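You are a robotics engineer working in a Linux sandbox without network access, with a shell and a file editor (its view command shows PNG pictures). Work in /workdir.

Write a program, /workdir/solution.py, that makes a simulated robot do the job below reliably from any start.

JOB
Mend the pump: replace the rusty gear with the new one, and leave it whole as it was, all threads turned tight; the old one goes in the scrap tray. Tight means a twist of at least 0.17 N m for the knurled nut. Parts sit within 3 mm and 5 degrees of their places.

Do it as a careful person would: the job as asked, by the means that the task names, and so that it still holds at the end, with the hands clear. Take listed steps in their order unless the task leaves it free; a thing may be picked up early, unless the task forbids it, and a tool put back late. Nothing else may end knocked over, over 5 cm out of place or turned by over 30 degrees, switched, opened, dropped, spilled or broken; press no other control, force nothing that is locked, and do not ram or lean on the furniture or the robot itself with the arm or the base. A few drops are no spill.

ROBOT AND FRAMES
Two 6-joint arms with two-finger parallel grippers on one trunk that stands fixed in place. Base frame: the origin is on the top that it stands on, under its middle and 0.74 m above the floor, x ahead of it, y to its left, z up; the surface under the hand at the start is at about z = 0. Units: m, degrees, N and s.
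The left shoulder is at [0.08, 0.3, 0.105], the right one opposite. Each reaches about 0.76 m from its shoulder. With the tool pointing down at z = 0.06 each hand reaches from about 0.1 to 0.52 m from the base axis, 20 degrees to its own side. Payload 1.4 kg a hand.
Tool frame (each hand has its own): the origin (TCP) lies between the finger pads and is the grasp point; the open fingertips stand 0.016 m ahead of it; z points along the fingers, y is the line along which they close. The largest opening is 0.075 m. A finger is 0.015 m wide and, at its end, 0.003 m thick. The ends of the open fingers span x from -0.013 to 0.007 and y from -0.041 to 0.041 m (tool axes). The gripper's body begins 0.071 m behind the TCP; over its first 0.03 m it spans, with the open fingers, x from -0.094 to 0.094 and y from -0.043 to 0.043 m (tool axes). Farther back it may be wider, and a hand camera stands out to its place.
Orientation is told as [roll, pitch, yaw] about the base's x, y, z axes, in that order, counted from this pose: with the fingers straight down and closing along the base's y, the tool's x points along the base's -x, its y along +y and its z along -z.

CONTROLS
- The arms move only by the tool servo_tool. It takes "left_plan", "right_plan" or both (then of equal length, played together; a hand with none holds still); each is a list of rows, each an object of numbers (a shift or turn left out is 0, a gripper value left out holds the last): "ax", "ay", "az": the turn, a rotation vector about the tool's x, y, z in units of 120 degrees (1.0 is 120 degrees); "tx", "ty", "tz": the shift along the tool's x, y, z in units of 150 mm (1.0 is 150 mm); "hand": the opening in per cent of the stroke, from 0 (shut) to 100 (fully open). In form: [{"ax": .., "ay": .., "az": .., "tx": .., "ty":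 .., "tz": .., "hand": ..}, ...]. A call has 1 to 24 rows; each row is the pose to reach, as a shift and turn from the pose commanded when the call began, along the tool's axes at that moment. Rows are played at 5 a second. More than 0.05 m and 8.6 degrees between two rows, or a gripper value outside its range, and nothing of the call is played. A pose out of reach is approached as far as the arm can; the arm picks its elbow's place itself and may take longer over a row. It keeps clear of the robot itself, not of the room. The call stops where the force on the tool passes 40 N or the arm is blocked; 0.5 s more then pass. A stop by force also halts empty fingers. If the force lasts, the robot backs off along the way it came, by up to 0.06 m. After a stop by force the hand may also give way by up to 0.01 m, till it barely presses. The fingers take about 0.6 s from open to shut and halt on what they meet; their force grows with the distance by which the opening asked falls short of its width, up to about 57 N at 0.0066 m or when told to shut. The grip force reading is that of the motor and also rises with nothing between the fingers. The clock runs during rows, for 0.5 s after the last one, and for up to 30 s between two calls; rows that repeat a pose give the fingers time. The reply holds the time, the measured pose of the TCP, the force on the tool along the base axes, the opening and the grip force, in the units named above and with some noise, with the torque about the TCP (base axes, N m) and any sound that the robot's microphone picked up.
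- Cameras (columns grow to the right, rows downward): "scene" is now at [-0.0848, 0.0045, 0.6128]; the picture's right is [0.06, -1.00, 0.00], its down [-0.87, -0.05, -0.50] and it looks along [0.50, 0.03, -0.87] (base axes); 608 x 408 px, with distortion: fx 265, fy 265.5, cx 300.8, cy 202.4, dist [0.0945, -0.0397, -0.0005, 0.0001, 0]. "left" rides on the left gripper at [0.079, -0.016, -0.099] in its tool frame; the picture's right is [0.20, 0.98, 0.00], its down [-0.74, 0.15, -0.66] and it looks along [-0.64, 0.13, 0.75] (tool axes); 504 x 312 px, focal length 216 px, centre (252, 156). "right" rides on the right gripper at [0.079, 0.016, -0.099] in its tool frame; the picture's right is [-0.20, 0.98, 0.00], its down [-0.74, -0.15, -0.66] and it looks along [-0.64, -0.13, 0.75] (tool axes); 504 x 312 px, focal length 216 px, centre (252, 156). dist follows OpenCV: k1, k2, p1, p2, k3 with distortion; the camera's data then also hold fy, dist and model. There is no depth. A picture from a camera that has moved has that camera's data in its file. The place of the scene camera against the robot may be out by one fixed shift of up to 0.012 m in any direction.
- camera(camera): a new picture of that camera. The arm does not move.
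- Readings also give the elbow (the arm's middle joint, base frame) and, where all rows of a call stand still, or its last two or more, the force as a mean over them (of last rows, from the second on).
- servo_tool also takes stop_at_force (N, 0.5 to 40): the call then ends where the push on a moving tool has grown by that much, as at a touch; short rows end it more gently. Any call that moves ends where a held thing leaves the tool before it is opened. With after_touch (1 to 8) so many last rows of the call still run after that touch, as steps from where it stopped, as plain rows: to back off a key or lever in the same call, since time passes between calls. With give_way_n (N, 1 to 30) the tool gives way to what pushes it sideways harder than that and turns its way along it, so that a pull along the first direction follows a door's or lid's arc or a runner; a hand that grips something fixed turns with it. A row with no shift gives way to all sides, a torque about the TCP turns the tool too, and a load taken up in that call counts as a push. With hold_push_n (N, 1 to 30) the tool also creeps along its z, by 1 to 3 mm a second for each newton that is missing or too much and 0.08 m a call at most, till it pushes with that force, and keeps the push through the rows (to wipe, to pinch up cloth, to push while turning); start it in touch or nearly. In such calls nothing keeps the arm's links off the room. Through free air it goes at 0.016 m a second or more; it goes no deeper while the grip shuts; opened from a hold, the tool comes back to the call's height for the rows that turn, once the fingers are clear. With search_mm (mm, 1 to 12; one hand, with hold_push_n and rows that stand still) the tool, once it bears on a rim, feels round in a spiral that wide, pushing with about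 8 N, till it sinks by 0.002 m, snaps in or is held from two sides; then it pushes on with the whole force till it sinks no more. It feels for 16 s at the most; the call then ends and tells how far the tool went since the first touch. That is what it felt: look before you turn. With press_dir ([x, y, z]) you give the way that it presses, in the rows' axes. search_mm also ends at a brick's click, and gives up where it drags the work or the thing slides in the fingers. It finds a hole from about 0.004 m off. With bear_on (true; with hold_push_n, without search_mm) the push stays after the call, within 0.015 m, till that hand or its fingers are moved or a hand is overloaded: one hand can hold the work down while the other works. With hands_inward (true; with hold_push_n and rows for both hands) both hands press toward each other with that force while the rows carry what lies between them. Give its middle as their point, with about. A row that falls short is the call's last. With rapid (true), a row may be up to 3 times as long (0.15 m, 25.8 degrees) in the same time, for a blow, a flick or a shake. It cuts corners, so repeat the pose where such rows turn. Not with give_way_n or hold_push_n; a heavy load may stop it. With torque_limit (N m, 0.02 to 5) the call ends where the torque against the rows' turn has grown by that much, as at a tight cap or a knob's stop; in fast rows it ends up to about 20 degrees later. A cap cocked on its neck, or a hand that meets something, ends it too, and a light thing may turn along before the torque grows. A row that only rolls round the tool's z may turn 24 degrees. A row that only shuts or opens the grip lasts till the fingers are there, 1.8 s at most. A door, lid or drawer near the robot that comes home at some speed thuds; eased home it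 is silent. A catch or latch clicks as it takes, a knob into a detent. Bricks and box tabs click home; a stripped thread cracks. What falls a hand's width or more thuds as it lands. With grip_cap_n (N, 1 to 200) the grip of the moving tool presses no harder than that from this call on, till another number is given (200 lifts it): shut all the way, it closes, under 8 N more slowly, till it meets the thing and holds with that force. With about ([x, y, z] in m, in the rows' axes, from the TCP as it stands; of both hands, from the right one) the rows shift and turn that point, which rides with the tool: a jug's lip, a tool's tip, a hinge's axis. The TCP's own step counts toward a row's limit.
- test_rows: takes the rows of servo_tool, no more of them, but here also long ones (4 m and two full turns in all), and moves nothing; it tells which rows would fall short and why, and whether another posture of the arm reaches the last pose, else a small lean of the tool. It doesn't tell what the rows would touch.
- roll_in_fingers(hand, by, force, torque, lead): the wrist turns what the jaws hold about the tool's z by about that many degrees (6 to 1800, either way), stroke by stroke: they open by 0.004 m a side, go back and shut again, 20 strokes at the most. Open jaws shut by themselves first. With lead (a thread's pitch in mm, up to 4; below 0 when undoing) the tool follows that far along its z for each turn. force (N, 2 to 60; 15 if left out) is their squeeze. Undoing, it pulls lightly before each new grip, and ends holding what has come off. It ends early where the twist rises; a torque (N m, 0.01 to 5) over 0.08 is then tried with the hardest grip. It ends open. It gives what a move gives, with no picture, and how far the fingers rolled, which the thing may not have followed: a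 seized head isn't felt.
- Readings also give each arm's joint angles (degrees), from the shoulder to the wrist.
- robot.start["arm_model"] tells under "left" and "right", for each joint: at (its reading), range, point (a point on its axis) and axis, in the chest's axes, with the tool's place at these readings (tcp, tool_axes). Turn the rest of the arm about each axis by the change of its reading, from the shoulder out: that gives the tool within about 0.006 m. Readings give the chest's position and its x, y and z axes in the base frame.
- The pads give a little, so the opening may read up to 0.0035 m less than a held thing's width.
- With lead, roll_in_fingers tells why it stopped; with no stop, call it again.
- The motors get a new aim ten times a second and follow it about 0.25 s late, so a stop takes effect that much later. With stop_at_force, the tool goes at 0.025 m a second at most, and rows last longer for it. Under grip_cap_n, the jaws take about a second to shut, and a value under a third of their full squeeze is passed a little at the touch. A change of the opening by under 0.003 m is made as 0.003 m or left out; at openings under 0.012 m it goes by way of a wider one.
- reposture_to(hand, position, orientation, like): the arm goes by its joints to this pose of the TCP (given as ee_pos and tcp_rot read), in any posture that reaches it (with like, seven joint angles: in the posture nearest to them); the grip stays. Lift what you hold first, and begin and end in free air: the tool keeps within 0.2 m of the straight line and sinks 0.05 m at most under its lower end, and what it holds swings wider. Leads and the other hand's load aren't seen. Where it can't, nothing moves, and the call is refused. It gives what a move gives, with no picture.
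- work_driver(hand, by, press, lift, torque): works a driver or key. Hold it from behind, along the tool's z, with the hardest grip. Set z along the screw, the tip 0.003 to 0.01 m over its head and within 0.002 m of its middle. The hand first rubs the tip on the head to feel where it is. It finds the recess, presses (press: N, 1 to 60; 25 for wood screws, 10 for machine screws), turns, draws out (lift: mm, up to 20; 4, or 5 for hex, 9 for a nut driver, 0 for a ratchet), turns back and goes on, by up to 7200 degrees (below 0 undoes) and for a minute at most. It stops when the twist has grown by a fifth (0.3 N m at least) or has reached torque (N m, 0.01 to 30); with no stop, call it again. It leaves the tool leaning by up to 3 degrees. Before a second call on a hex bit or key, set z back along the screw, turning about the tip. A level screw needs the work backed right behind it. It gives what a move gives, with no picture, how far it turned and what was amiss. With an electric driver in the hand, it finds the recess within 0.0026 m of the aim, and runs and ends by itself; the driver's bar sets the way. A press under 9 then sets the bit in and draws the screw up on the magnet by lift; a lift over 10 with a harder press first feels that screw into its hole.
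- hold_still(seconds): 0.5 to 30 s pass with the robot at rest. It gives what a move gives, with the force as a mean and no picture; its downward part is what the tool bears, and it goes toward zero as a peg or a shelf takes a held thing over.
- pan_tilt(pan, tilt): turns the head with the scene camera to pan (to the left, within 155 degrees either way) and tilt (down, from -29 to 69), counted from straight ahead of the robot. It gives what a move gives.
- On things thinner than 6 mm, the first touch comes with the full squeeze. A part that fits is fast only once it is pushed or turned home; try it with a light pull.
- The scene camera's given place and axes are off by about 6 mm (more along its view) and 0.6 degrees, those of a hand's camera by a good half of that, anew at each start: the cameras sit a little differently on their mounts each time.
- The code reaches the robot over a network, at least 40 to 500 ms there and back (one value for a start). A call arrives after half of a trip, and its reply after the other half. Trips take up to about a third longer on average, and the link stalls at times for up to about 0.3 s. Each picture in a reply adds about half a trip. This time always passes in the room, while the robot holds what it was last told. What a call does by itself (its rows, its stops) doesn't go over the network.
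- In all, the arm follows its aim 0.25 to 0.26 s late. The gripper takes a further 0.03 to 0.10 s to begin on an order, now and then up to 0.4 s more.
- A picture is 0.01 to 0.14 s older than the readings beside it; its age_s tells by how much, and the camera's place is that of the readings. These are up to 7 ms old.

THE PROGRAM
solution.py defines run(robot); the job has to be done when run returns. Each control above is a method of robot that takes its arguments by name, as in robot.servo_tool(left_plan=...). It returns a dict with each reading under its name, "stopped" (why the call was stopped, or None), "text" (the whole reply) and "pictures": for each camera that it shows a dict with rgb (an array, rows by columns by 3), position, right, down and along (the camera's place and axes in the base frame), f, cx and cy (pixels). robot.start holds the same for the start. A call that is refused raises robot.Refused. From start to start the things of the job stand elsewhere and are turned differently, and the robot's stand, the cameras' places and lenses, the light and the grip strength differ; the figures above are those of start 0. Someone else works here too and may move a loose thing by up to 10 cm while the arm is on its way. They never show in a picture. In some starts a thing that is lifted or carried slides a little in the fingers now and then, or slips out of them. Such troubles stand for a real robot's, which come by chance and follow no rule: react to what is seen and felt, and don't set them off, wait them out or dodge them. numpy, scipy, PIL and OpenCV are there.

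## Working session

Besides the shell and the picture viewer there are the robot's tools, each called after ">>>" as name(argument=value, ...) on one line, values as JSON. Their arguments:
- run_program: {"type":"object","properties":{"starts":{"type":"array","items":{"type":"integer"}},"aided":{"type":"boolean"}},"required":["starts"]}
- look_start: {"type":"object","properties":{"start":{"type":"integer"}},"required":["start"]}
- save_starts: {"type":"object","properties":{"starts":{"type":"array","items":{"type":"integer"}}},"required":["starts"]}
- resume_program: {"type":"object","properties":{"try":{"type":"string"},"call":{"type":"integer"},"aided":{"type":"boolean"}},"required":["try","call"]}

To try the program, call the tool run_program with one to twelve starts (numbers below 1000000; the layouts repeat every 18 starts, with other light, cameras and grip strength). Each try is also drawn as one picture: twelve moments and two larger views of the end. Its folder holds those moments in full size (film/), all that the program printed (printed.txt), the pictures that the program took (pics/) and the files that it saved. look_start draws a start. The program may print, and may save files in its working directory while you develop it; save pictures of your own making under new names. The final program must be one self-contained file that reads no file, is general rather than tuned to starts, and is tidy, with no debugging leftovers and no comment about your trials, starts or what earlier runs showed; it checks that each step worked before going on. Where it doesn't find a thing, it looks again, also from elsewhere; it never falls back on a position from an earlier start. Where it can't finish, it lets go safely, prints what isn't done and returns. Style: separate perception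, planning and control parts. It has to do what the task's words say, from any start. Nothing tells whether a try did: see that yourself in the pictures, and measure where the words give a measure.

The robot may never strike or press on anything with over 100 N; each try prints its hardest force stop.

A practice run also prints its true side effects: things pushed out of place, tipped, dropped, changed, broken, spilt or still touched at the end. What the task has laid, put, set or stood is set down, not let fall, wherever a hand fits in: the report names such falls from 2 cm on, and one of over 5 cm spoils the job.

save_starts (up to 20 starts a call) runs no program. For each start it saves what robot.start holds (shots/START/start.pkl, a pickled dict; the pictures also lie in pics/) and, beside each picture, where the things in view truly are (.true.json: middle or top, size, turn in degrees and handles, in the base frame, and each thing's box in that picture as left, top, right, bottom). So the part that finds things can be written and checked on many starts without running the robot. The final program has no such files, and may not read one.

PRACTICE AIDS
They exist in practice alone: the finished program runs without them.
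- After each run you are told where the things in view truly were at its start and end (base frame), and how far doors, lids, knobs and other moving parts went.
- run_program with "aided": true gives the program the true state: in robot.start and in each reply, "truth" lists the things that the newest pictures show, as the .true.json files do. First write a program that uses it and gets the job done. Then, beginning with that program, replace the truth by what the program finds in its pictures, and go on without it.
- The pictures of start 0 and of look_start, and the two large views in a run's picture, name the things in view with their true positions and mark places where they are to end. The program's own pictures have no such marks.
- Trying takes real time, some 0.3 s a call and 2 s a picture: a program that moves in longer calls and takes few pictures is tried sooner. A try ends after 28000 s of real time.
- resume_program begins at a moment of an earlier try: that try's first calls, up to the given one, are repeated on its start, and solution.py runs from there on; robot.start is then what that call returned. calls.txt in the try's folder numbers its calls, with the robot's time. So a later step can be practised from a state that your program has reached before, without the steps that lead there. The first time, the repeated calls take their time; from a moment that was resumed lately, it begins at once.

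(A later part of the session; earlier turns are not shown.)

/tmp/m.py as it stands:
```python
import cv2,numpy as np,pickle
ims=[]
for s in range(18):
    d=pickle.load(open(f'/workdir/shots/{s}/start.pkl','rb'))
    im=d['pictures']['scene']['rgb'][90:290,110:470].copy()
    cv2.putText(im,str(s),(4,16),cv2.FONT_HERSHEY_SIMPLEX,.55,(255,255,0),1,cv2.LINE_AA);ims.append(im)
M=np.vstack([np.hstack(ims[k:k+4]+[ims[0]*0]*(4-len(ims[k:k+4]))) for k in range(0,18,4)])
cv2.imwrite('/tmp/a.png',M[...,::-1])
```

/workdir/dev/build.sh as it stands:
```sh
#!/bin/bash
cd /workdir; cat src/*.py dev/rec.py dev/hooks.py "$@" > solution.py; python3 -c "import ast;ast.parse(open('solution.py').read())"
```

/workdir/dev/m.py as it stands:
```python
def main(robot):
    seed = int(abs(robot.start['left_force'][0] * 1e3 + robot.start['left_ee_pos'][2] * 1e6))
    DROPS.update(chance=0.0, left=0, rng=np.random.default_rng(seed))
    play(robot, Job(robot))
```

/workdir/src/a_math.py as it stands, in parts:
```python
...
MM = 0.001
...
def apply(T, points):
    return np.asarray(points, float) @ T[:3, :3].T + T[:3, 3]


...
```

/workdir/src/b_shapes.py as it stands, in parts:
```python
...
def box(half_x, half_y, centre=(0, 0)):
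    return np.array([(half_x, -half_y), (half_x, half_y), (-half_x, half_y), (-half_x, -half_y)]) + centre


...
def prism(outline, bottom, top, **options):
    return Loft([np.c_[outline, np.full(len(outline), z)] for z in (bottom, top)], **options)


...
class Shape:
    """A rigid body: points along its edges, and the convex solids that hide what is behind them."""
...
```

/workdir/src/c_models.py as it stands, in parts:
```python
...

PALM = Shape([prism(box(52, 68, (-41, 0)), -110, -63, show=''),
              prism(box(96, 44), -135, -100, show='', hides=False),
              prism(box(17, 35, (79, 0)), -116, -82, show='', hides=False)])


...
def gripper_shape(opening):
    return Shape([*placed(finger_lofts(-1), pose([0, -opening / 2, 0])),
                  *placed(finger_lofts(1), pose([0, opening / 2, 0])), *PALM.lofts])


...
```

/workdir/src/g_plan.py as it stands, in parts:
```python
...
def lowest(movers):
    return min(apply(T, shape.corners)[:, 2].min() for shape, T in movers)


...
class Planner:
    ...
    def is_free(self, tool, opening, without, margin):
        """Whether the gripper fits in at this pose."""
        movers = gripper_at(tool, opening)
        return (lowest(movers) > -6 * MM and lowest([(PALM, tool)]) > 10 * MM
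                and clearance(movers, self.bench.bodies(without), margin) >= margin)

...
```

```bash
cd /workdir && cat > dev/sub.py <<'EOF'
def sub(path, old, new, count=1):
    path = '/workdir/' + path
    s = open(path).read()
    assert old in s, (path, old)
    open(path, 'w').write(s.replace(old, new, count))
EOF
python3 - <<'EOF'
exec(open('/workdir/dev/sub.py').read())
sub('src/c_models.py', """PALM = Shape([prism(box(52, 68, (-41, 0)), -110, -63, show=''),
              prism(box(96, 44), -135, -100, show='', hides=False),
              prism(box(17, 35, (79, 0)), -116, -82, show='', hides=False)])
""", """PALM = [prism(box(52, 68, (-41, 0)), -110, -63, show=''),
        prism(box(96, 44), -135, -100, show='', hides=False),
        prism(box(17, 35, (79, 0)), -116, -82, show='', hides=False)]
""")
sub('src/c_models.py', "*PALM.lofts])", "*PALM])")
sub('src/g_plan.py', "lowest([(PALM, tool)]) > 10 * MM", "min(apply(tool, loft.rings)[..., 2].min() for loft in PALM) > 10 * MM")
EOF
dev/build.sh dev/m.py; export OMP_NUM_THREADS=1; (python3 dev/fake.py "range(0,18,2)" & python3 dev/fake.py "range(1,18,2)"; wait) 2>&1 | cut -c1-400
```

```text
1 5r/0.0s [224, 150, 0] 0 [180, 180] [236, 90, 0] 0 [180, 180] [176, 102, 0] 0 [343, 391, 17] -1 [422, 390, 17] -1 tray 0 22r/0.2s | new g p0 z37.5 l0 o27 -51 | wear  p0 z9.8 l0 o72 -90 | cover p0 z17.5 l0 o66 -90 | first p0 z28.0 l0 o40 60 | secon p0 z28.0 l0 o40 60 | sproc p0 z16.3 l0 o50 -90 3s
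0 15r/0.1s [224, 150, 0] 0 [180, 180] [236, 90, 0] 0 [180, 180] [176, 102, 0] 0 [324, 381, 17] 0 [404, 381, 17] 0 tray 12 27r/0.2s | new g p0 z37.5 l0 o27 -24 | wear  p0 z9.8 l0 o72 -90 | cover p0 z17.5 l0 o66 -90 | first p0 z28.0 l0 o40 60 | secon p0 z28.0 l0 o40 60 | sproc p0 z16.3 l0 o50 -90 3s
2 11r/0.0s [224, 150, 0] 0 [180, 180] [236, 90, 0] 0 [180, 180] [176, 102, 0] 0 [335, 399, 17] 0 [415, 399, 17] 0 tray 12 27r/0.2s | new g p0 z37.5 l0 o27 -45 | wear  p0 z9.8 l0 o72 -90 | cover p0 z17.5 l0 o66 -90 | first p0 z28.0 l0 o40 60 | secon p0 z28.0 l0 o40 60 | sproc p0 z16.3 l0 o50 -90 3s
3 14r/0.2s [224, 150, 0] 0 [180, 180] [236, 90, 0] 0 [180, 180] [176, 102, 0] 0 [340, 383, 17] 0 [420, 382, 17] 0 tray 12 27r/0.2s | new g p0 z37.5 l0 o27 -24 | wear  p0 z9.8 l0 o72 -90 | cover p0 z17.5 l0 o66 -90 | first p0 z28.0 l0 o40 60 | secon p0 z28.0 l0 o40 60 | sproc p0 z16.3 l0 o50 -90 4s
4 7r/0.0s [176, 126, 0] 0 [180, 180] [188, 66, 0] -45 [180, 180] [152, 30, 0] 0 [284, 389, 17] 179 [364, 388, 17] 179 tray 0 22r/0.2s | new g p0 z37.5 l0 o27 -30 | wear  p0 z9.8 l0 o72 -90 | cover p0 z17.5 l0 o66 -90 | first p0 z28.0 l0 o40 60 | secon p0 z28.0 l0 o40 60 | sproc p0 z16.3 l0 o50 -90 3s
5 8r/0.0s [224, 150, 0] 0 [180, 180] [236, 90, 0] 0 [180, 180] [176, 102, 0] 0 [346, 378, 17] 0 [426, 378, 17] 0 tray 12 27r/0.3s | new g p0 z37.5 l0 o27 -51 | wear  p0 z9.8 l0 o72 -90 | cover p0 z17.5 l0 o66 -90 | first p0 z28.0 l0 o40 60 | secon p0 z28.0 l0 o40 60 | sproc p0 z16.3 l0 o50 -90 3s
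7 8r/0.0s [176, 126, 0] 0 [180, 180] [188, 66, 0] -45 [180, 180] [152, 30, 0] 0 [281, 393, 17] 1 [361, 394, 17] 1 tray 4 27r/0.3s | new g p0 z37.5 l0 o27 -24 | wear  p0 z9.8 l0 o72 -90 | cover p0 z17.5 l0 o66 -90 | first p0 z28.0 l0 o40 60 | secon p0 z28.0 l0 o40 60 | sproc p0 z16.3 l0 o50 -90 3s
6 12r/0.0s [176, 126, 0] 0 [180, 180] [188, 66, 0] -45 [180, 180] [152, 30, 0] 0 [295, 388, 17] 0 [375, 388, 17] 0 tray 8 27r/0.3s | new g p0 z37.5 l0 o27 -24 | wear  p0 z9.8 l0 o72 -90 | cover p0 z17.5 l0 o66 -90 | first p0 z28.0 l0 o40 60 | secon p0 z28.0 l0 o40 60 | sproc p0 z16.3 l0 o50 -90 4s
8 7r/0.0s [224, 150, 0] 0 [180, 180] [236, 90, 0] 0 [180, 180] [176, 102, 0] 0 [333, 388, 17] 0 [413, 388, 17] 0 tray 12 27r/0.2s | new g p0 z37.5 l0 o27 -36 | wear  p0 z9.8 l0 o72 -90 | cover p0 z17.5 l0 o66 -90 | first p0 z28.0 l0 o40 60 | secon p0 z28.0 l0 o40 60 | sproc p0 z16.3 l0 o50 -90 3s
9 17r/0.3s [224, 54, 0] 0 [180, 180] [236, -6, 0] 0 [180, 90] [236, 114, 0] 0 [345, 296, 17] 0 [425, 296, 17] 0 tray 28 26r/0.3s | new g p1 z20.8 l0 o50 NOSEAT | wear  p0 z9.8 l0 o72 -90 | cover p0 z17.5 l0 o66 -90 | first p0 z28.0 l0 o40 60 | secon p0 z28.0 l0 o40 60 | sproc p0 z16.3 l0 o50 -90 5s
10 14r/0.2s [224, 150, 0] 0 [180, 180] [236, 90, 0] 0 [180, 180] [176, 102, 0] 0 [325, 384, 17] 0 [405, 384, 17] 0 tray 8 27r/0.3s | new g p0 z37.5 l0 o27 -45 | wear  p0 z9.8 l0 o72 -90 | cover p0 z17.5 l0 o66 -90 | first p0 z28.0 l0 o40 60 | secon p0 z28.0 l0 o40 60 | sproc p0 z16.3 l0 o50 -90 3s
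11 12r/0.0s [224, 150, 0] 0 [180, 180] [236, 90, 0] 0 [180, 180] [176, 102, 0] 0 [322, 399, 17] 1 [402, 400, 17] 1 tray 8 27r/0.3s | new g p0 z37.5 l0 o27 -24 | wear  p0 z9.8 l0 o72 -90 | cover p0 z17.5 l0 o66 -90 | first p0 z28.0 l0 o40 60 | secon p0 z28.0 l0 o40 60 | sproc p0 z16.3 l0 o50 -90 3s
12 12r/0.0s [224, 90, 0] 0 [180, 180] [236, -30, 0] 0 [180, 90] [164, 78, 0] -45 [334, 291, 17] 0 [414, 291, 17] 0 tray 8 26r/0.2s | new g p0 z37.5 l0 o27 -24 | wear  p0 z9.8 l0 o72 -90 | cover p0 z17.5 l0 o66 -90 | first p0 z28.0 l0 o40 60 | secon p0 z28.0 l0 o40 60 | sproc p0 z16.3 l0 o50 -90 3s
13 15r/0.3s [224, 150, 0] 0 [180, 180] [236, 90, 0] 0 [180, 180] [176, 102, 0] 0 [328, 373, 17] 180 [408, 373, 17] 180 tray 8 27r/0.3s | new g p0 z37.5 l0 o27 -24 | wear  p0 z9.8 l0 o72 -90 | cover p0 z17.5 l0 o66 -90 | first p0 z28.0 l0 o40 60 | secon p0 z28.0 l0 o40 60 | sproc p0 z16.3 l0 o50 -90 4s
14 12r/0.0s [224, 150, 0] 0 [180, 180] [236, 90, 0] 0 [180, 180] [176, 102, 0] 0 [330, 378, 17] -1 [410, 377, 17] -1 tray 12 27r/0.2s | new g p0 z37.5 l0 o27 -24 | wear  p0 z9.8 l0 o72 -90 | cover p0 z17.5 l0 o66 -90 | first p0 z28.0 l0 o40 60 | secon p0 z28.0 l0 o40 60 | sproc p0 z16.3 l0 o50 -90 3s
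15 16r/0.3s [224, 102, 0] 0 [180, 180] [236, 42, 0] 0 [180, 180] [236, 162, 0] 0 [327, 337, 17] 0 [407, 337, 17] 0 tray 20 26r/0.2s | new g p0 z37.5 l0 o27 -24 | wear  p0 z9.8 l0 o72 -90 | cover p0 z17.5 l0 o66 -90 | first p0 z28.0 l0 o40 60 | secon p0 z28.0 l0 o40 60 | sproc p0 z16.3 l0 o50 -90 4s
16 9r/0.0s [224, 66, 0] 0 [180, 180] [236, 186, 0] 0 [180, 180] [164, 78, 0] 0 [337, 393, 17] 0 [417, 394, 17] 0 tray 8 27r/0.3s | new g p0 z37.5 l0 o27 -45 | wear  p0 z9.8 l0 o72 -90 | cover p0 z17.5 l0 o66 -90 | first p0 z28.0 l0 o40 60 | secon p0 z28.0 l0 o40 60 | sproc p0 z16.3 l0 o50 -90 3s
17 15r/0.3s [224, 102, 0] 0 [180, 180] [236, 42, 0] 0 [180, 180] [236, 162, 0] 0 [336, 336, 17] 1 [416, 337, 17] 1 tray 20 26r/0.2s | new g p0 z37.5 l0 o27 -24 | wear  p0 z9.8 l0 o72 -90 | cover p0 z17.5 l0 o66 -90 | first p0 z28.0 l0 o40 60 | secon p0 z28.0 l0 o40 60 | sproc p0 z16.3 l0 o50 -90 4s
```

>>> run_program(starts=[5,6,7,9,10,12,13,16,19,15,4,0], aided=true)

```text
start 5: the program ran to its end; ended at 830 s after 415 calls; force stops 0; side effects: none; picture: runs/028_start5/film.png
truly, at the start (base frame, m): new gear middle [0.239, 0.238, 0.018], turned -14.0 degrees; brass wear plate middle [0.34, 0.15, 0.049], turned -90.0 degrees; pump cover middle [0.34, 0.15, 0.062], turned -90.0 degrees; knurled nut middle [0.34, 0.2, 0.073], turned -90.0 degrees; knurled nut middle [0.34, 0.1, 0.073], turned -90.0 degrees; drive sprocket middle [0.34, 0.165, 0.079], turned -90.0 degrees; scrap tray top [0.36, -0.16, 0.004], turned -90.0 degrees; ribbed rest middle [0.37, 0.385, 0.009], turned -90.0 degrees; scrap tray middle [0.36, -0.16, 0.015], turned -90.0 degrees; leaflet middle [0.616, 0.18, 0.133], turned -94.0 degrees
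truly, at the end (base frame, m): long drive gear middle [0.34, 0.165, 0.056], turned -90.0 degrees; brass wear plate middle [0.34, 0.15, 0.049], turned -90.0 degrees; pump cover middle [0.34, 0.15, 0.062], turned -90.0 degrees; knurled nut middle [0.34, 0.2, 0.073], turned -178.0 degrees; knurled nut middle [0.34, 0.1, 0.073], turned 9.0 degrees; drive sprocket middle [0.34, 0.165, 0.079], turned -90.0 degrees; rusty gear middle [0.329, -0.143, 0.022], turned -2.0 degrees; scrap tray top [0.36, -0.16, 0.004], turned -90.0 degrees; ribbed rest middle [0.37, 0.385, 0.009], turned -90.0 degrees; leaflet middle [0.616, 0.18, 0.133], turned -94.0 degrees; scrap tray middle [0.36, -0.16, 0.015], turned -90.0 degrees
DONE

start 6: the program ran to its end; ended at 646 s after 339 calls; force stops 0; side effects: none; picture: runs/028_start6/film.png
truly, at the start (base frame, m): new gear middle [0.287, -0.022, 0.018], turned -128.0 degrees; brass wear plate middle [0.29, 0.15, 0.049], turned -90.0 degrees; pump cover middle [0.29, 0.15, 0.062], turned -90.0 degrees; knurled nut middle [0.29, 0.2, 0.073], turned -90.0 degrees; knurled nut middle [0.29, 0.1, 0.073], turned -90.0 degrees; drive sprocket middle [0.29, 0.165, 0.079], turned -90.0 degrees; scrap tray top [0.31, -0.16, 0.004], turned -90.0 degrees; ribbed rest middle [0.32, 0.385, 0.009], turned -90.0 degrees; leaflet middle [0.519, 0.154, 0.133], turned -90.0 degrees; scrap tray middle [0.31, -0.16, 0.015], turned -90.0 degrees
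truly, at the end (base frame, m): long drive gear middle [0.29, 0.165, 0.056], turned -91.0 degrees; brass wear plate middle [0.29, 0.15, 0.049], turned -90.0 degrees; pump cover middle [0.29, 0.15, 0.062], turned -90.0 degrees; knurled nut middle [0.29, 0.2, 0.081], turned 1.0 degrees; knurled nut middle [0.217, 0.022, 0.012], turned 92.0 degrees; drive sprocket middle [0.181, 0.129, 0.006], turned -91.0 degrees; rusty gear middle [0.282, -0.145, 0.022], turned -10.0 degrees; scrap tray top [0.31, -0.16, 0.004], turned -90.0 degrees; ribbed rest middle [0.32, 0.385, 0.009], turned -90.0 degrees; leaflet middle [0.519, 0.154, 0.133], turned -90.0 degrees; scrap tray middle [0.31, -0.16, 0.015], turned -90.0 degrees
Trying to take off the cover: the fingers missed the cover.
Trying to screw on the first nut: the first nut jams on its way down.
Trying to screw on the first nut: the hand was stopped at the first nut.
Trying to screw on the first nut: the hand was stopped at the first nut.
Trying to screw on the first nut: the hand was stopped at the first nut.
Trying to screw on the first nut: the hand was stopped at the first nut.
GIVE UP screw on the first nut

start 7: the program ran to its end; ended at 876 s after 319 calls; force stops 0; side effects: none; picture: runs/028_start7/film.png
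truly, at the start (base frame, m): new gear middle [0.38, 0.1, 0.018], turned 161.0 degrees; brass wear plate middle [0.29, 0.15, 0.049], turned -90.0 degrees; pump cover middle [0.29, 0.15, 0.062], turned -90.0 degrees; knurled nut middle [0.29, 0.2, 0.073], turned -90.0 degrees; knurled nut middle [0.29, 0.1, 0.073], turned -90.0 degrees; drive sprocket middle [0.29, 0.165, 0.079], turned -90.0 degrees; scrap tray top [0.31, -0.16, 0.004], turned -90.0 degrees; leaflet middle [0.527, 0.274, 0.133], turned -88.0 degrees; ribbed rest middle [0.32, 0.385, 0.009], turned -90.0 degrees; scrap tray middle [0.31, -0.16, 0.015], turned -90.0 degrees
truly, at the end (base frame, m): long drive gear middle [0.29, 0.165, 0.056], turned -91.0 degrees; new gear middle [0.38, 0.1, 0.018], turned 161.0 degrees; brass wear plate middle [0.357, 0.386, 0.02], turned -90.0 degrees; pump cover middle [0.277, 0.385, 0.028], turned -90.0 degrees; knurled nut middle [0.182, 0.063, 0.012], turned 49.0 degrees; knurled nut middle [0.206, 0.018, 0.012], turned 91.0 degrees; drive sprocket middle [0.182, 0.121, 0.006], turned -90.0 degrees; rusty gear middle [0.282, -0.143, 0.022], turned -11.0 degrees; scrap tray top [0.31, -0.16, 0.004], turned -90.0 degrees; leaflet middle [0.527, 0.274, 0.133], turned -88.0 degrees; ribbed rest middle [0.32, 0.385, 0.009], turned -90.0 degrees; scrap tray middle [0.31, -0.16, 0.015], turned -90.0 degrees
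Trying to scrap the rusty gear: the rusty gear is not in the tray.
Trying to scrap the rusty gear: the fingers missed the rusty gear.
Trying to scrap the rusty gear: the hand cannot get at the rusty gear.
Trying to scrap the rusty gear: the hand cannot get at the rusty gear.
Trying to scrap the rusty gear: the hand cannot get at the rusty gear.
Trying to scrap the rusty gear: the hand cannot get at the rusty gear.
GIVE UP scrap the rusty gear

start 9: the program ran to its end; ended at 829 s after 444 calls; force stops 0; side effects: none; picture: runs/028_start9/film.png
truly, at the start (base frame, m): new gear middle [0.286, -0.159, 0.018], turned 51.0 degrees; brass wear plate middle [0.34, 0.05, 0.049], turned -90.0 degrees; pump cover middle [0.34, 0.05, 0.062], turned -90.0 degrees; knurled nut middle [0.34, 0.1, 0.073], turned -90.0 degrees; knurled nut middle [0.34, 0.0, 0.073], turned -90.0 degrees; drive sprocket middle [0.34, 0.065, 0.079], turned -90.0 degrees; scrap tray top [0.36, -0.26, 0.004], turned -90.0 degrees; ribbed rest middle [0.37, 0.285, 0.009], turned -90.0 degrees; scrap tray middle [0.36, -0.26, 0.015], turned -90.0 degrees; leaflet middle [0.623, 0.087, 0.133], turned -91.0 degrees
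truly, at the end (base frame, m): long drive gear middle [0.34, 0.066, 0.056], turned -88.0 degrees; brass wear plate middle [0.34, 0.051, 0.049], turned -90.0 degrees; pump cover middle [0.34, 0.05, 0.062], turned -90.0 degrees; knurled nut middle [0.34, 0.1, 0.073], turned 14.0 degrees; knurled nut middle [0.34, 0.0, 0.073], turned 157.0 degrees; drive sprocket middle [0.34, 0.066, 0.079], turned -90.0 degrees; rusty gear middle [0.334, -0.249, 0.022], turned -4.0 degrees; scrap tray top [0.36, -0.26, 0.004], turned -90.0 degrees; ribbed rest middle [0.37, 0.285, 0.009], turned -90.0 degrees; scrap tray middle [0.36, -0.26, 0.015], turned -90.0 degrees; leaflet middle [0.623, 0.087, 0.133], turned -91.0 degrees
DONE

start 10: the program ran to its end; ended at 940 s after 416 calls; force stops 0; side effects: none; picture: runs/028_start10/film.png
truly, at the start (base frame, m): new gear middle [0.294, 0.01, 0.018], turned 116.0 degrees; brass wear plate middle [0.34, 0.15, 0.049], turned -90.0 degrees; pump cover middle [0.34, 0.15, 0.062], turned -90.0 degrees; knurled nut middle [0.34, 0.2, 0.073], turned -90.0 degrees; knurled nut middle [0.34, 0.1, 0.073], turned -90.0 degrees; drive sprocket middle [0.34, 0.165, 0.079], turned -90.0 degrees; scrap tray top [0.36, -0.16, 0.004], turned -90.0 degrees; ribbed rest middle [0.37, 0.385, 0.009], turned -90.0 degrees; scrap tray middle [0.36, -0.16, 0.015], turned -90.0 degrees; leaflet middle [0.629, 0.093, 0.133], turned -98.0 degrees
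truly, at the end (base frame, m): long drive gear middle [0.34, 0.165, 0.056], turned -90.0 degrees; brass wear plate middle [0.34, 0.15, 0.049], turned -90.0 degrees; pump cover middle [0.34, 0.15, 0.062], turned -90.0 degrees; knurled nut middle [0.34, 0.2, 0.073], turned 121.0 degrees; knurled nut middle [0.34, 0.1, 0.073], turned 19.0 degrees; drive sprocket middle [0.34, 0.165, 0.079], turned -90.0 degrees; rusty gear middle [0.334, -0.146, 0.022], turned -6.0 degrees; scrap tray top [0.36, -0.16, 0.004], turned -90.0 degrees; ribbed rest middle [0.37, 0.385, 0.009], turned -90.0 degrees; leaflet middle [0.629, 0.093, 0.133], turned -98.0 degrees; scrap tray middle [0.36, -0.16, 0.015], turned -90.0 degrees
DONE

start 12: the program ran to its end; ended at 915 s after 495 calls; force stops 0; side effects: none; picture: runs/028_start12/film.png
truly, at the start (base frame, m): new gear middle [0.208, 0.023, 0.018], turned -103.0 degrees; brass wear plate middle [0.34, 0.05, 0.049], turned -90.0 degrees; pump cover middle [0.34, 0.05, 0.062], turned -90.0 degrees; knurled nut middle [0.34, 0.1, 0.073], turned -90.0 degrees; knurled nut middle [0.34, 0.0, 0.073], turned -90.0 degrees; drive sprocket middle [0.34, 0.065, 0.079], turned -90.0 degrees; scrap tray top [0.376, -0.121, 0.004], turned -178.0 degrees; ribbed rest middle [0.37, 0.285, 0.009], turned -90.0 degrees; scrap tray middle [0.376, -0.121, 0.015], turned -178.0 degrees; leaflet middle [0.583, 0.102, 0.133], turned -88.0 degrees
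truly, at the end (base frame, m): long drive gear middle [0.34, 0.065, 0.056], turned -90.0 degrees; brass wear plate middle [0.34, 0.05, 0.049], turned -90.0 degrees; pump cover middle [0.34, 0.05, 0.062], turned -90.0 degrees; knurled nut middle [0.34, 0.1, 0.073], turned 23.0 degrees; knurled nut middle [0.34, 0.0, 0.073], turned 34.0 degrees; drive sprocket middle [0.34, 0.065, 0.079], turned -89.0 degrees; rusty gear middle [0.359, -0.089, 0.022], turned 3.0 degrees; scrap tray top [0.376, -0.121, 0.004], turned -178.0 degrees; ribbed rest middle [0.37, 0.285, 0.009], turned -90.0 degrees; leaflet middle [0.583, 0.102, 0.133], turned -88.0 degrees; scrap tray middle [0.376, -0.121, 0.015], turned -178.0 degrees
DONE

start 13: the program ran to its end; ended at 778 s after 411 calls; force stops 0; side effects: none; picture: runs/028_start13/film.png
truly, at the start (base frame, m): long drive gear middle [0.34, 0.165, 0.056], turned -90.0 degrees; new gear middle [0.25, -0.045, 0.018], turned -71.0 degrees; brass wear plate middle [0.34, 0.15, 0.049], turned -90.0 degrees; pump cover middle [0.34, 0.15, 0.062], turned -90.0 degrees; knurled nut middle [0.34, 0.2, 0.073], turned -90.0 degrees; knurled nut middle [0.34, 0.1, 0.073], turned -90.0 degrees; drive sprocket middle [0.34, 0.165, 0.079], turned -90.0 degrees; scrap tray top [0.36, -0.16, 0.004], turned -90.0 degrees; ribbed rest middle [0.37, 0.385, 0.009], turned -90.0 degrees; scrap tray middle [0.36, -0.16, 0.015], turned -90.0 degrees; leaflet middle [0.56, 0.023, 0.133], turned -93.0 degrees
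truly, at the end (base frame, m): long drive gear middle [0.341, 0.165, 0.056], turned -89.0 degrees; brass wear plate middle [0.34, 0.15, 0.049], turned -90.0 degrees; pump cover middle [0.341, 0.15, 0.062], turned -90.0 degrees; knurled nut middle [0.34, 0.2, 0.073], turned 145.0 degrees; knurled nut middle [0.34, 0.1, 0.073], turned 19.0 degrees; drive sprocket middle [0.341, 0.165, 0.079], turned -90.0 degrees; rusty gear middle [0.333, -0.142, 0.022], turned -5.0 degrees; scrap tray top [0.36, -0.16, 0.004], turned -90.0 degrees; ribbed rest middle [0.37, 0.385, 0.009], turned -90.0 degrees; leaflet middle [0.56, 0.023, 0.133], turned -93.0 degrees; scrap tray middle [0.36, -0.16, 0.015], turned -90.0 degrees
DONE

start 16: the program ran to its end; ended at 845 s after 429 calls; force stops 0; side effects: none; picture: runs/028_start16/film.png
truly, at the start (base frame, m): new gear middle [0.203, 0.134, 0.018], turned 157.0 degrees; brass wear plate middle [0.34, 0.15, 0.049], turned -90.0 degrees; pump cover middle [0.34, 0.15, 0.062], turned -90.0 degrees; knurled nut middle [0.34, 0.2, 0.073], turned -90.0 degrees; knurled nut middle [0.34, 0.1, 0.073], turned -90.0 degrees; drive sprocket middle [0.34, 0.165, 0.079], turned -90.0 degrees; scrap tray top [0.36, -0.16, 0.004], turned -90.0 degrees; ribbed rest middle [0.37, 0.385, 0.009], turned -90.0 degrees; scrap tray middle [0.36, -0.16, 0.015], turned -90.0 degrees; leaflet middle [0.599, 0.116, 0.133], turned -90.0 degrees
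truly, at the end (base frame, m): long drive gear middle [0.34, 0.165, 0.056], turned -91.0 degrees; brass wear plate middle [0.34, 0.15, 0.049], turned -90.0 degrees; pump cover middle [0.34, 0.15, 0.062], turned -90.0 degrees; knurled nut middle [0.34, 0.2, 0.073], turned -179.0 degrees; knurled nut middle [0.34, 0.1, 0.073], turned 24.0 degrees; drive sprocket middle [0.34, 0.165, 0.079], turned -90.0 degrees; rusty gear middle [0.333, -0.146, 0.022], turned -1.0 degrees; scrap tray top [0.36, -0.16, 0.004], turned -90.0 degrees; ribbed rest middle [0.37, 0.385, 0.009], turned -90.0 degrees; leaflet middle [0.599, 0.116, 0.133], turned -90.0 degrees; scrap tray middle [0.36, -0.16, 0.015], turned -90.0 degrees
Trying to take off the cover: the fingers missed the cover.
DONE

start 19: the program ran to its end; ended at 985 s after 473 calls; force stops 0; side effects: none; picture: runs/028_start19/film.png
truly, at the start (base frame, m): new gear middle [0.427, 0.154, 0.018], turned 35.0 degrees; brass wear plate middle [0.34, 0.15, 0.049], turned -90.0 degrees; pump cover middle [0.34, 0.15, 0.062], turned -90.0 degrees; knurled nut middle [0.34, 0.2, 0.073], turned -90.0 degrees; knurled nut middle [0.34, 0.1, 0.073], turned -90.0 degrees; drive sprocket middle [0.34, 0.165, 0.079], turned -90.0 degrees; scrap tray top [0.244, -0.094, 0.004], turned -7.0 degrees; ribbed rest middle [0.37, 0.385, 0.009], turned -90.0 degrees; leaflet middle [0.628, 0.184, 0.133], turned -96.0 degrees; scrap tray middle [0.244, -0.094, 0.015], turned -7.0 degrees
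truly, at the end (base frame, m): long drive gear middle [0.34, 0.165, 0.056], turned -90.0 degrees; brass wear plate middle [0.34, 0.15, 0.049], turned -90.0 degrees; pump cover middle [0.34, 0.15, 0.062], turned -90.0 degrees; knurled nut middle [0.34, 0.2, 0.073], turned 141.0 degrees; knurled nut middle [0.34, 0.1, 0.073], turned 20.0 degrees; drive sprocket middle [0.34, 0.165, 0.079], turned -90.0 degrees; rusty gear middle [0.235, -0.064, 0.022], turned -39.0 degrees; scrap tray top [0.244, -0.094, 0.004], turned -7.0 degrees; ribbed rest middle [0.37, 0.385, 0.009], turned -90.0 degrees; leaflet middle [0.628, 0.184, 0.133], turned -96.0 degrees; scrap tray middle [0.244, -0.094, 0.015], turned -7.0 degrees
DONE

start 15: the program ran to its end; ended at 829 s after 422 calls; force stops 0; side effects: none; picture: runs/028_start15/film.png
truly, at the start (base frame, m): new gear middle [0.245, -0.048, 0.018], turned -146.0 degrees; brass wear plate middle [0.34, 0.1, 0.049], turned -90.0 degrees; pump cover middle [0.34, 0.1, 0.062], turned -90.0 degrees; knurled nut middle [0.34, 0.15, 0.073], turned -90.0 degrees; knurled nut middle [0.34, 0.05, 0.073], turned -90.0 degrees; drive sprocket middle [0.34, 0.115, 0.079], turned -90.0 degrees; scrap tray top [0.36, -0.21, 0.004], turned -90.0 degrees; ribbed rest middle [0.37, 0.335, 0.009], turned -90.0 degrees; scrap tray middle [0.36, -0.21, 0.015], turned -90.0 degrees; leaflet middle [0.625, 0.015, 0.133], turned -97.0 degrees
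truly, at the end (base frame, m): long drive gear middle [0.34, 0.115, 0.056], turned -90.0 degrees; brass wear plate middle [0.34, 0.1, 0.049], turned -90.0 degrees; pump cover middle [0.341, 0.1, 0.062], turned -90.0 degrees; knurled nut middle [0.34, 0.15, 0.073], turned 21.0 degrees; knurled nut middle [0.34, 0.05, 0.073], turned 117.0 degrees; drive sprocket middle [0.34, 0.115, 0.079], turned -90.0 degrees; rusty gear middle [0.334, -0.198, 0.022], turned -8.0 degrees; scrap tray top [0.36, -0.21, 0.004], turned -90.0 degrees; ribbed rest middle [0.37, 0.335, 0.009], turned -90.0 degrees; scrap tray middle [0.36, -0.21, 0.015], turned -90.0 degrees; leaflet middle [0.625, 0.015, 0.133], turned -97.0 degrees
DONE

start 4: the program ran to its end; ended at 907 s after 473 calls; force stops 0; side effects: none; picture: runs/028_start4/film.png
truly, at the start (base frame, m): new gear middle [0.414, 0.114, 0.018], turned 41.0 degrees; brass wear plate middle [0.29, 0.15, 0.049], turned -90.0 degrees; pump cover middle [0.29, 0.15, 0.062], turned -90.0 degrees; knurled nut middle [0.29, 0.2, 0.073], turned -90.0 degrees; knurled nut middle [0.29, 0.1, 0.073], turned -90.0 degrees; drive sprocket middle [0.29, 0.165, 0.079], turned -90.0 degrees; scrap tray top [0.178, -0.09, 0.004], turned -86.0 degrees; ribbed rest middle [0.32, 0.385, 0.009], turned -90.0 degrees; leaflet middle [0.574, 0.225, 0.133], turned -86.0 degrees; scrap tray middle [0.178, -0.09, 0.015], turned -86.0 degrees
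truly, at the end (base frame, m): long drive gear middle [0.29, 0.165, 0.056], turned -91.0 degrees; brass wear plate middle [0.29, 0.15, 0.049], turned -90.0 degrees; pump cover middle [0.289, 0.15, 0.062], turned -90.0 degrees; knurled nut middle [0.29, 0.2, 0.073], turned 162.0 degrees; knurled nut middle [0.29, 0.1, 0.073], turned -172.0 degrees; drive sprocket middle [0.29, 0.165, 0.079], turned -90.0 degrees; rusty gear middle [0.148, -0.076, 0.022], turned -53.0 degrees; scrap tray top [0.178, -0.09, 0.004], turned -86.0 degrees; ribbed rest middle [0.32, 0.385, 0.009], turned -90.0 degrees; leaflet middle [0.574, 0.225, 0.133], turned -86.0 degrees; scrap tray middle [0.178, -0.09, 0.015], turned -86.0 degrees
Trying to take off the cover: the fingers missed the cover.
Trying to take off the cover: the fingers missed the cover.
DONE

start 0: the program ran to its end; ended at 777 s after 417 calls; force stops 0; side effects: none; picture: runs/028_start0/film.png
truly, at the start (base frame, m): new gear middle [0.226, -0.095, 0.018], turned 155.0 degrees; brass wear plate middle [0.34, 0.15, 0.049], turned -90.0 degrees; pump cover middle [0.34, 0.15, 0.062], turned -90.0 degrees; knurled nut middle [0.34, 0.2, 0.073], turned -90.0 degrees; knurled nut middle [0.34, 0.1, 0.073], turned -90.0 degrees; drive sprocket middle [0.34, 0.165, 0.079], turned -90.0 degrees; scrap tray top [0.36, -0.16, 0.004], turned -90.0 degrees; ribbed rest middle [0.37, 0.385, 0.009], turned -90.0 degrees; scrap tray middle [0.36, -0.16, 0.015], turned -90.0 degrees; leaflet middle [0.578, 0.244, 0.133], turned -85.0 degrees
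truly, at the end (base frame, m): long drive gear middle [0.34, 0.165, 0.056], turned -90.0 degrees; brass wear plate middle [0.34, 0.15, 0.049], turned -90.0 degrees; pump cover middle [0.34, 0.15, 0.062], turned -90.0 degrees; knurled nut middle [0.34, 0.2, 0.073], turned 127.0 degrees; knurled nut middle [0.34, 0.1, 0.073], turned 123.0 degrees; drive sprocket middle [0.34, 0.165, 0.079], turned -90.0 degrees; rusty gear middle [0.335, -0.145, 0.022], turned -3.0 degrees; scrap tray top [0.36, -0.16, 0.004], turned -90.0 degrees; ribbed rest middle [0.37, 0.385, 0.009], turned -90.0 degrees; leaflet middle [0.578, 0.244, 0.133], turned -85.0 degrees; scrap tray middle [0.36, -0.16, 0.015], turned -90.0 degrees
DONE
```

```bash
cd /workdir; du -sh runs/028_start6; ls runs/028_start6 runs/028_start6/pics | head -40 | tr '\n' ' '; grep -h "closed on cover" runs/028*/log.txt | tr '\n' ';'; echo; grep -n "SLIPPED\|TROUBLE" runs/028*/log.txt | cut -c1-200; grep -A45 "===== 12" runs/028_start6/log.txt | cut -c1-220
```

```text
161M	runs/028_start6
runs/028_start6: calls.txt cp_1.pkl cp_10.pkl cp_11.pkl cp_12.pkl cp_2.pkl cp_3.pkl cp_4.pkl cp_5.pkl cp_6.pkl cp_7.pkl cp_8.pkl cp_9.pkl cp_t1.pkl cp_t2.pkl cp_t3.pkl cp_t4.pkl cp_t5.pkl cp_t6.pkl film film.png log.pkl log.txt pics printed.txt solution.py  runs/028_start6/pics: 000_left.json 000_left.png 000_right.json 000_right.png 000_scene.json 000_scene.png 004_left.json 004_left.png 006_left.json 006_left.png 009_left.json 116 closed on cover 49.7 57.1;227 closed on cover 49.7 57.2;113 closed on cover 49.7 59.4;232 closed on cover 49.7 59.6;153 closed on cover 49.7 54.1;277 closed on cover 49.7 53.9;118 closed on cover 49.6 50.4;231 closed on cover 49.6 50.1;113 closed on cover 49.7 54.7;234 closed on cover 49.7 54.5;114 closed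 on cover 55.1 58.1;126 closed on cover 49.7 58.6;243 closed on cover 49.7 57.6;115 closed on cover 49.7 58.3;268 closed on cover 49.7 57.8;115 closed on cover 55.3 53.9;126 closed on cover 55.3 54.0;136 closed on cover 49.7 54.1;259 closed on cover 49.7 53.9;112 closed on cover 49.7 50.1;232 closed on cover 49.7 50.0;113 closed on cover 55.4 55.6;123 closed on cover 49.6 55.6;246 closed on cover 49.6 56.1;116 closed on cover 49.7 50.0;117 closed on cover 49.6 59.6;252 closed on cover 49.7 60.2;
runs/028_start16/log.txt:124:115 TROUBLE 1 take off the cover | the fingers missed the cover | take_off > remove > seize > close_on
runs/028_start4/log.txt:124:116 TROUBLE 1 take off the cover | the fingers missed the cover | take_off > remove > seize > close_on
runs/028_start4/log.txt:133:127 TROUBLE 2 take off the cover | the fingers missed the cover | take_off > remove > seize > close_on
runs/028_start6/log.txt:122:114 TROUBLE 1 take off the cover | the fingers missed the cover | take_off > remove > seize > close_on
runs/028_start6/log.txt:306:288 TROUBLE 2 screw on the first nut | the first nut jams on its way down | screw_on > tighten
runs/028_start6/log.txt:317:300 TROUBLE 3 screw on the first nut | the hand was stopped at the first nut | screw_on > remove > unscrew
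runs/028_start6/log.txt:328:311 TROUBLE 4 screw on the first nut | the hand was stopped at the first nut | screw_on > remove > unscrew
runs/028_start6/log.txt:339:324 TROUBLE 5 screw on the first nut | the hand was stopped at the first nut | screw_on > remove > unscrew
runs/028_start6/log.txt:350:335 TROUBLE 6 screw on the first nut | the hand was stopped at the first nut | screw_on > remove > unscrew
runs/028_start7/log.txt:180:173 TROUBLE 1 scrap the rusty gear | the rusty gear is not in the tray | discard > scrap
runs/028_start7/log.txt:189:184 TROUBLE 2 scrap the rusty gear | the fingers missed the rusty gear | discard > scrap > pick_up > close_on
runs/028_start7/log.txt:356:309 TROUBLE 3 scrap the rusty gear | the hand cannot get at the rusty gear | discard > scrap > pick_up > best_grip
runs/028_start7/log.txt:358:311 TROUBLE 4 scrap the rusty gear | the hand cannot get at the rusty gear | discard > scrap > pick_up > best_grip
runs/028_start7/log.txt:360:313 TROUBLE 5 scrap the rusty gear | the hand cannot get at the rusty gear | discard > scrap > pick_up > best_grip
runs/028_start7/log.txt:362:315 TROUBLE 6 scrap the rusty gear | the hand cannot get at the rusty gear | discard > scrap > pick_up > best_grip
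266 ===== 12 screw on the first nut clock 534.9 cpu 35
266 grip first nut pinch 0 lean 0.0 tool tilt 0.0 heading -59.79 o 40.5
267 travelled 12 rows [-0.18  0.07 -1.54  0.15  0.64 -0.08]
268    spot first nut  0.64 [179.22  65.83   1.15 -44.72   0.01] [ 1.95  0.23  0.15 -0.01  0.01  0.07] T:(183,69,0 y-114 t0) (217,22,0 y92 t0)
270    spot first nut  0.61 [177.92  65.38   0.66 -44.29   0.03] [-1.3  -0.44 -0.49 -0.03  0.    0.5 ] T:(183,69,0 y-114 t0) (217,22,0 y92 t0)
271    settled [ 0.25 -0.35 -0.02  0.08 -0.22 -0.27] 1
272 at grip [-0.4   0.35 -0.53 -0.04  0.4   0.36]
273 closed on first nut 24.1 55.7
275    in hand first nut 0.47 [ 0.16  0.06 -0.16  0.08  0.18  0.11] 0.47 [ 0.55 -0.01 -0.61  0.14  0.35  0.38]
275    held at [-107.01  -84.86   11.48] 0.57 hold [ 0.39 -0.06 28.17] T:(184,67,12 y-114 t1) (217,22,0 y92 t0)
277 travelled 34 rows [-0.23 -1.02 -1.   -0.02  0.06  0.24]
278    in hand first nut 0.58 [-0.11  0.03  0.13  0.    0.17  0.01] 0.59 [-0.33  0.09  0.48 -0.01  0.28  0.16]
278    held at [ 0.41 51.26 90.21] 0.07 hold [ 0.12 -0.08 28.46] T:(291,200,93 y6 t0) (217,22,0 y92 t0)
278    pump 0.66 [-0.82  0.65 -0.62  0.2   0.38  0.04]
280    in hand first nut 0.56 [-0.11  0.01  0.14 -0.01  0.14  0.04] 0.56 [-0.34  0.08  0.49 -0.03  0.2   0.23]
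280    held at [ 0.03 51.7  78.07] 0.61 hold [ 0.12 -0.1  28.47] T:(291,201,80 y6 t1) (217,22,0 y92 t0)
280    pump 0.65 [-0.74  0.76 -0.53  0.24  0.29  0.1 ]
284    settled [ 0.69 -1.31  0.73 -0.33 -0.11  0.35] 3
285    down 67.5 [-0.61  0.22  5.95  0.08  0.22  0.1 ] [-1.   0.4  1.2] 
286    down 65.5 [-0.23  0.65  6.24 -0.06  0.03 -0.  ] [ 1.8 -2.   0.6] 
287    in hand first nut 0.54 [ 0.32 -0.04  0.19  0.06  0.51 -0.06] 0.55 [ 0.24 -0.01  0.51  0.09  0.94 -0.19]
287    held at [-0.4  50.25 67.19] 0.45 hold [ 0.55 -0.15 28.52] T:(290,200,69 y8 t0) (217,22,0 y92 t0)
287    pump 0.65 [-0.79  0.29 -0.25  0.19  0.25 -0.  ]
288 STOP stopped in row 3 (left hand): the torque grew by the amount asked; the commanded pose is now the measured one STOPPED:stopped in row 3 (left hand): the torque grew by the amount asked; the commanded pose is now 
288    stroke -114.01 2.95 at [-0.35  1.2   6.29] o 23.8 F [ 1.  -0.2 -0.3] M [-0.04  0.01 -0.1 ] lag 0.0 567.9 stopped in row 3 (left hand): the torque grew by the amount asked; the commanded pose is now the measured on
288 TROUBLE 2 screw on the first nut | the first nut jams on its way down | screw_on > tighten
288 CHECKPOINT t2 call 288
293 travelled 9 rows [-0.19  0.9   0.61  0.19 -0.19 -0.08]
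294    pump 0.53 [-0.99  0.36 -0.61 -0.03  0.03 -0.06]
294    rise first nut 7.13 0.31 0.59 T:(290,200,69 y8 t0) (217,22,0 y92 t0)
295 travelled 3 rows [-0.76 -0.06 -0.43 -0.12  0.25  0.21]
296    pump 0.53 [ 0.31  1.2  -0.75  0.17 -0.03  0.07]
298    settled [ 0.55 -0.48 -0.97  0.07  0.42 -0.25] 0
299    stroke -113.85 7.13 at [-0.24 -0.24  8.66] o 24.4 F [ 3.7 -1.3  1.4] M [0.02 0.09 0.07] lag -0.22 584.7 
300 STOP stopped in row 6 (left hand): the held thing left the tool; the commanded pose is now the measured one STOPPED:stopped in row 6 (left hand): the held thing left the tool; the commanded pose is now the measured o
300    stroke 66.15 21.76 at [ 15.47 -13.8    7.63] o 0.0 F [-1.   0.  -0.2] M [-0.06 -0.06  0.02] lag 0.0 587.1 stopped in row 6 (left hand): the held thing left the tool; the commanded pose is now the measured one STOP
300 TROUBLE 3 screw on the first nut | the hand was stopped at the first nut | screw_on > remove > unscrew
300 CHECKPOINT t3 call 300
304 travelled 4 rows [-1.26 -0.19 -1.25  0.02  0.22 -0.29]
305    pump 0.57 [-1.02  1.37 -0.46  0.21  0.43 -0.05]
305    rise first nut 6.66 0.26 0.62 T:(290,200,69 y7 t0) (217,22,0 y92 t0)
306 travelled 3 rows [-0.39  0.65  0.    0.15  0.06  0.1 ]
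307    pump 0.52 [ 0.26  1.11 -0.67  0.09 -0.01  0.17]
309    settled [ 0.72  0.68  0.2   0.19 -0.11  0.03] 0
310    stroke -113.95 6.66 at [0.27 0.14 8.45] o 24.6 F [ 4.  -1.4  1.6] M [-0.04  0.08  0.07] lag -0.59 601.4 
311 STOP stopped in row 6 (left hand): the held thing left the tool; the commanded pose is now the measured one STOPPED:stopped in row 6 (left hand): the held thing left the tool; the commanded pose is now the measured o
```

```bash
cd /workdir && grep -A42 "===== 8" runs/028_start7/log.txt | cut -c1-200; grep -h "CLOSE rusty" runs/028*/log.txt | cut -c1-100
```

```text
148 ===== 8 scrap the rusty gear clock 326.7 cpu 12
149 travelled 19 rows [-0.59  1.19 -0.84  0.55  0.18 -0.09]
150    pump 0.69 [-0.31 -0.65 -0.46 -0.14 -0.34  0.17]
152    settled [ 0.26  0.04 -0.21 -0.04 -0.12  0.03] 0
153 closed on rusty gear 10.8 50.3
154 drawn 12.0 8.25 [-0.5  0.5 -2.8] 
155 drawn 24.0 21.22 [ 1.5  0.5 -3.4] 
156 drawn 36.0 33.01 [ 1.1 -0.3 -4.4] 
158 travelled 25 rows [-1.17 -0.89  7.91 -1.02 -0.32 -0.22]
159    in hand rusty gear 0.55 [ 0.37  0.16  0.03 -0.06 -0.   -0.2 ] 0.55 [ 0.37  0.17 -0.01 -0.06 -0.07 -0.23]
159    held at [ -16.31 -289.83   41.98] 2.46 hold [ 0.16  0.24 37.51] T:(274,-136,37 y-11 t2)
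159    spot scrap tray  0.54 [ 310.53 -157.81    3.56    1.07    0.33] [ 8.37 -6.9   3.56 -0.25  0.21  1.94] T:(310,-160,0 y-90 t0)
162 lowered [-0.13  1.11  0.35  0.03 -0.12 -0.  ] [ 4.5 -6.9  2.4] -3.5
166 travelled 13 rows [-0.91 -1.95 -2.67 -0.13  0.01  0.06]
167    hunt view 0.0 T:(282,-143,4 y-11 t0)
168 travelled 9 rows [ 0.62  0.73 11.35 -0.97 -0.67  0.31]
169    hunt view 0.83 T:(282,-143,4 y-11 t0)
169    lead 0 1.56 [404.55 108.75  25.61] 105.79
170 travelled 11 rows [-0.12  0.79  0.68 -0.16 -0.22 -0.25]
171    hunt view 0.71 T:
172 travelled 16 rows [-0.3  -0.56  1.85 -0.08  0.17 -0.12]
173    hunt view 0.68 T:
173    CLOSE rusty gear 0.63 [406.52 110.4   24.25] 105.63 48.39
173    lead 0 0.33 [ 364.75 -217.2    28.38] 44.89
173    lead 0 0.0 [ 283.06 -142.31   23.8 ] 1.02
173    lead 0 0.0 [ 283.06 -142.3    23.81] 1.1
173 TROUBLE 1 scrap the rusty gear | the rusty gear is not in the tray | discard > scrap
173 CHECKPOINT t1 call 173
175 grip rusty gear pinch 2 lean 90.0 tool tilt 36.13 heading 27.22 o 48.2
176 travelled 5 rows [ 0.23  1.04 -1.65  0.32 -0.27 -0.01]
177    spot rusty gear fallen 0.26 [399.25 123.21  30.7   49.36 107.72] [ 1.18 -0.77  1.97  1.79  1.09  0.92] T:
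179    spot rusty gear fallen 0.32 [401.27 121.72  35.39  55.58 108.36] [ 2.02 -1.5   4.7   2.17 -2.05  2.2 ] T:
181    settled [ 0.55  1.69 -0.13  0.1   0.09  0.04] 1
182 at grip [ 1.44  0.39  1.85 -0.18 -0.37  0.09]
183 closed on rusty gear 0.0 38.1
184 TROUBLE 2 scrap the rusty gear | the fingers missed the rusty gear | discard > scrap > pick_up > close_on
184 CHECKPOINT t2 call 184
187 travelled 15 rows [-3.68  1.82  0.2   0.19  0.83  0.36]
188    hunt view 0.74 T:(282,-143,4 y-11 t0)
189 travelled 9 rows [ 2.83 -1.43  2.27 -0.35 -0.83  0.01]
190    hunt view 0.65 T:
190    lead 0 0.85 [285.85 -80.01  16.86] 143.2
191 travelled 12 rows [-0.29  0.78 -1.18 -0.15  0.17 -0.02]
209    CLOSE rusty gear 3.5 [367.02 -89.86  19.88] 0.21 3.47
172    CLOSE rusty gear 0.0 [ 329.88 -203.39   23.76] 0.83 -115.41
183    CLOSE rusty gear 0.0 [ 360.39 -150.92   25.37] 1.04 71.29
176    CLOSE rusty gear 3.94 [241.16 -66.7   20.54] 0.21 32.49
199    CLOSE rusty gear 3.6 [145.54 -78.22  20.67] 0.89 20.26
170    CLOSE rusty gear 0.0 [ 344.54 -144.78   22.08] 0.56 33.35
173    CLOSE rusty gear 0.63 [406.52 110.4   24.25] 105.63 48.39
194    CLOSE rusty gear 0.1 [306.26 -87.65  14.18] 93.12 109.58
210    CLOSE rusty gear 0.0 [ 282.74 -142.11   23.47] 0.98 26.26
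252    CLOSE rusty gear -0.05 [189.73 136.89  19.01] 89.65 -111.3
309    CLOSE rusty gear 1.58 [ 361.03 -538.5    16.37] 15.64 18.52
```

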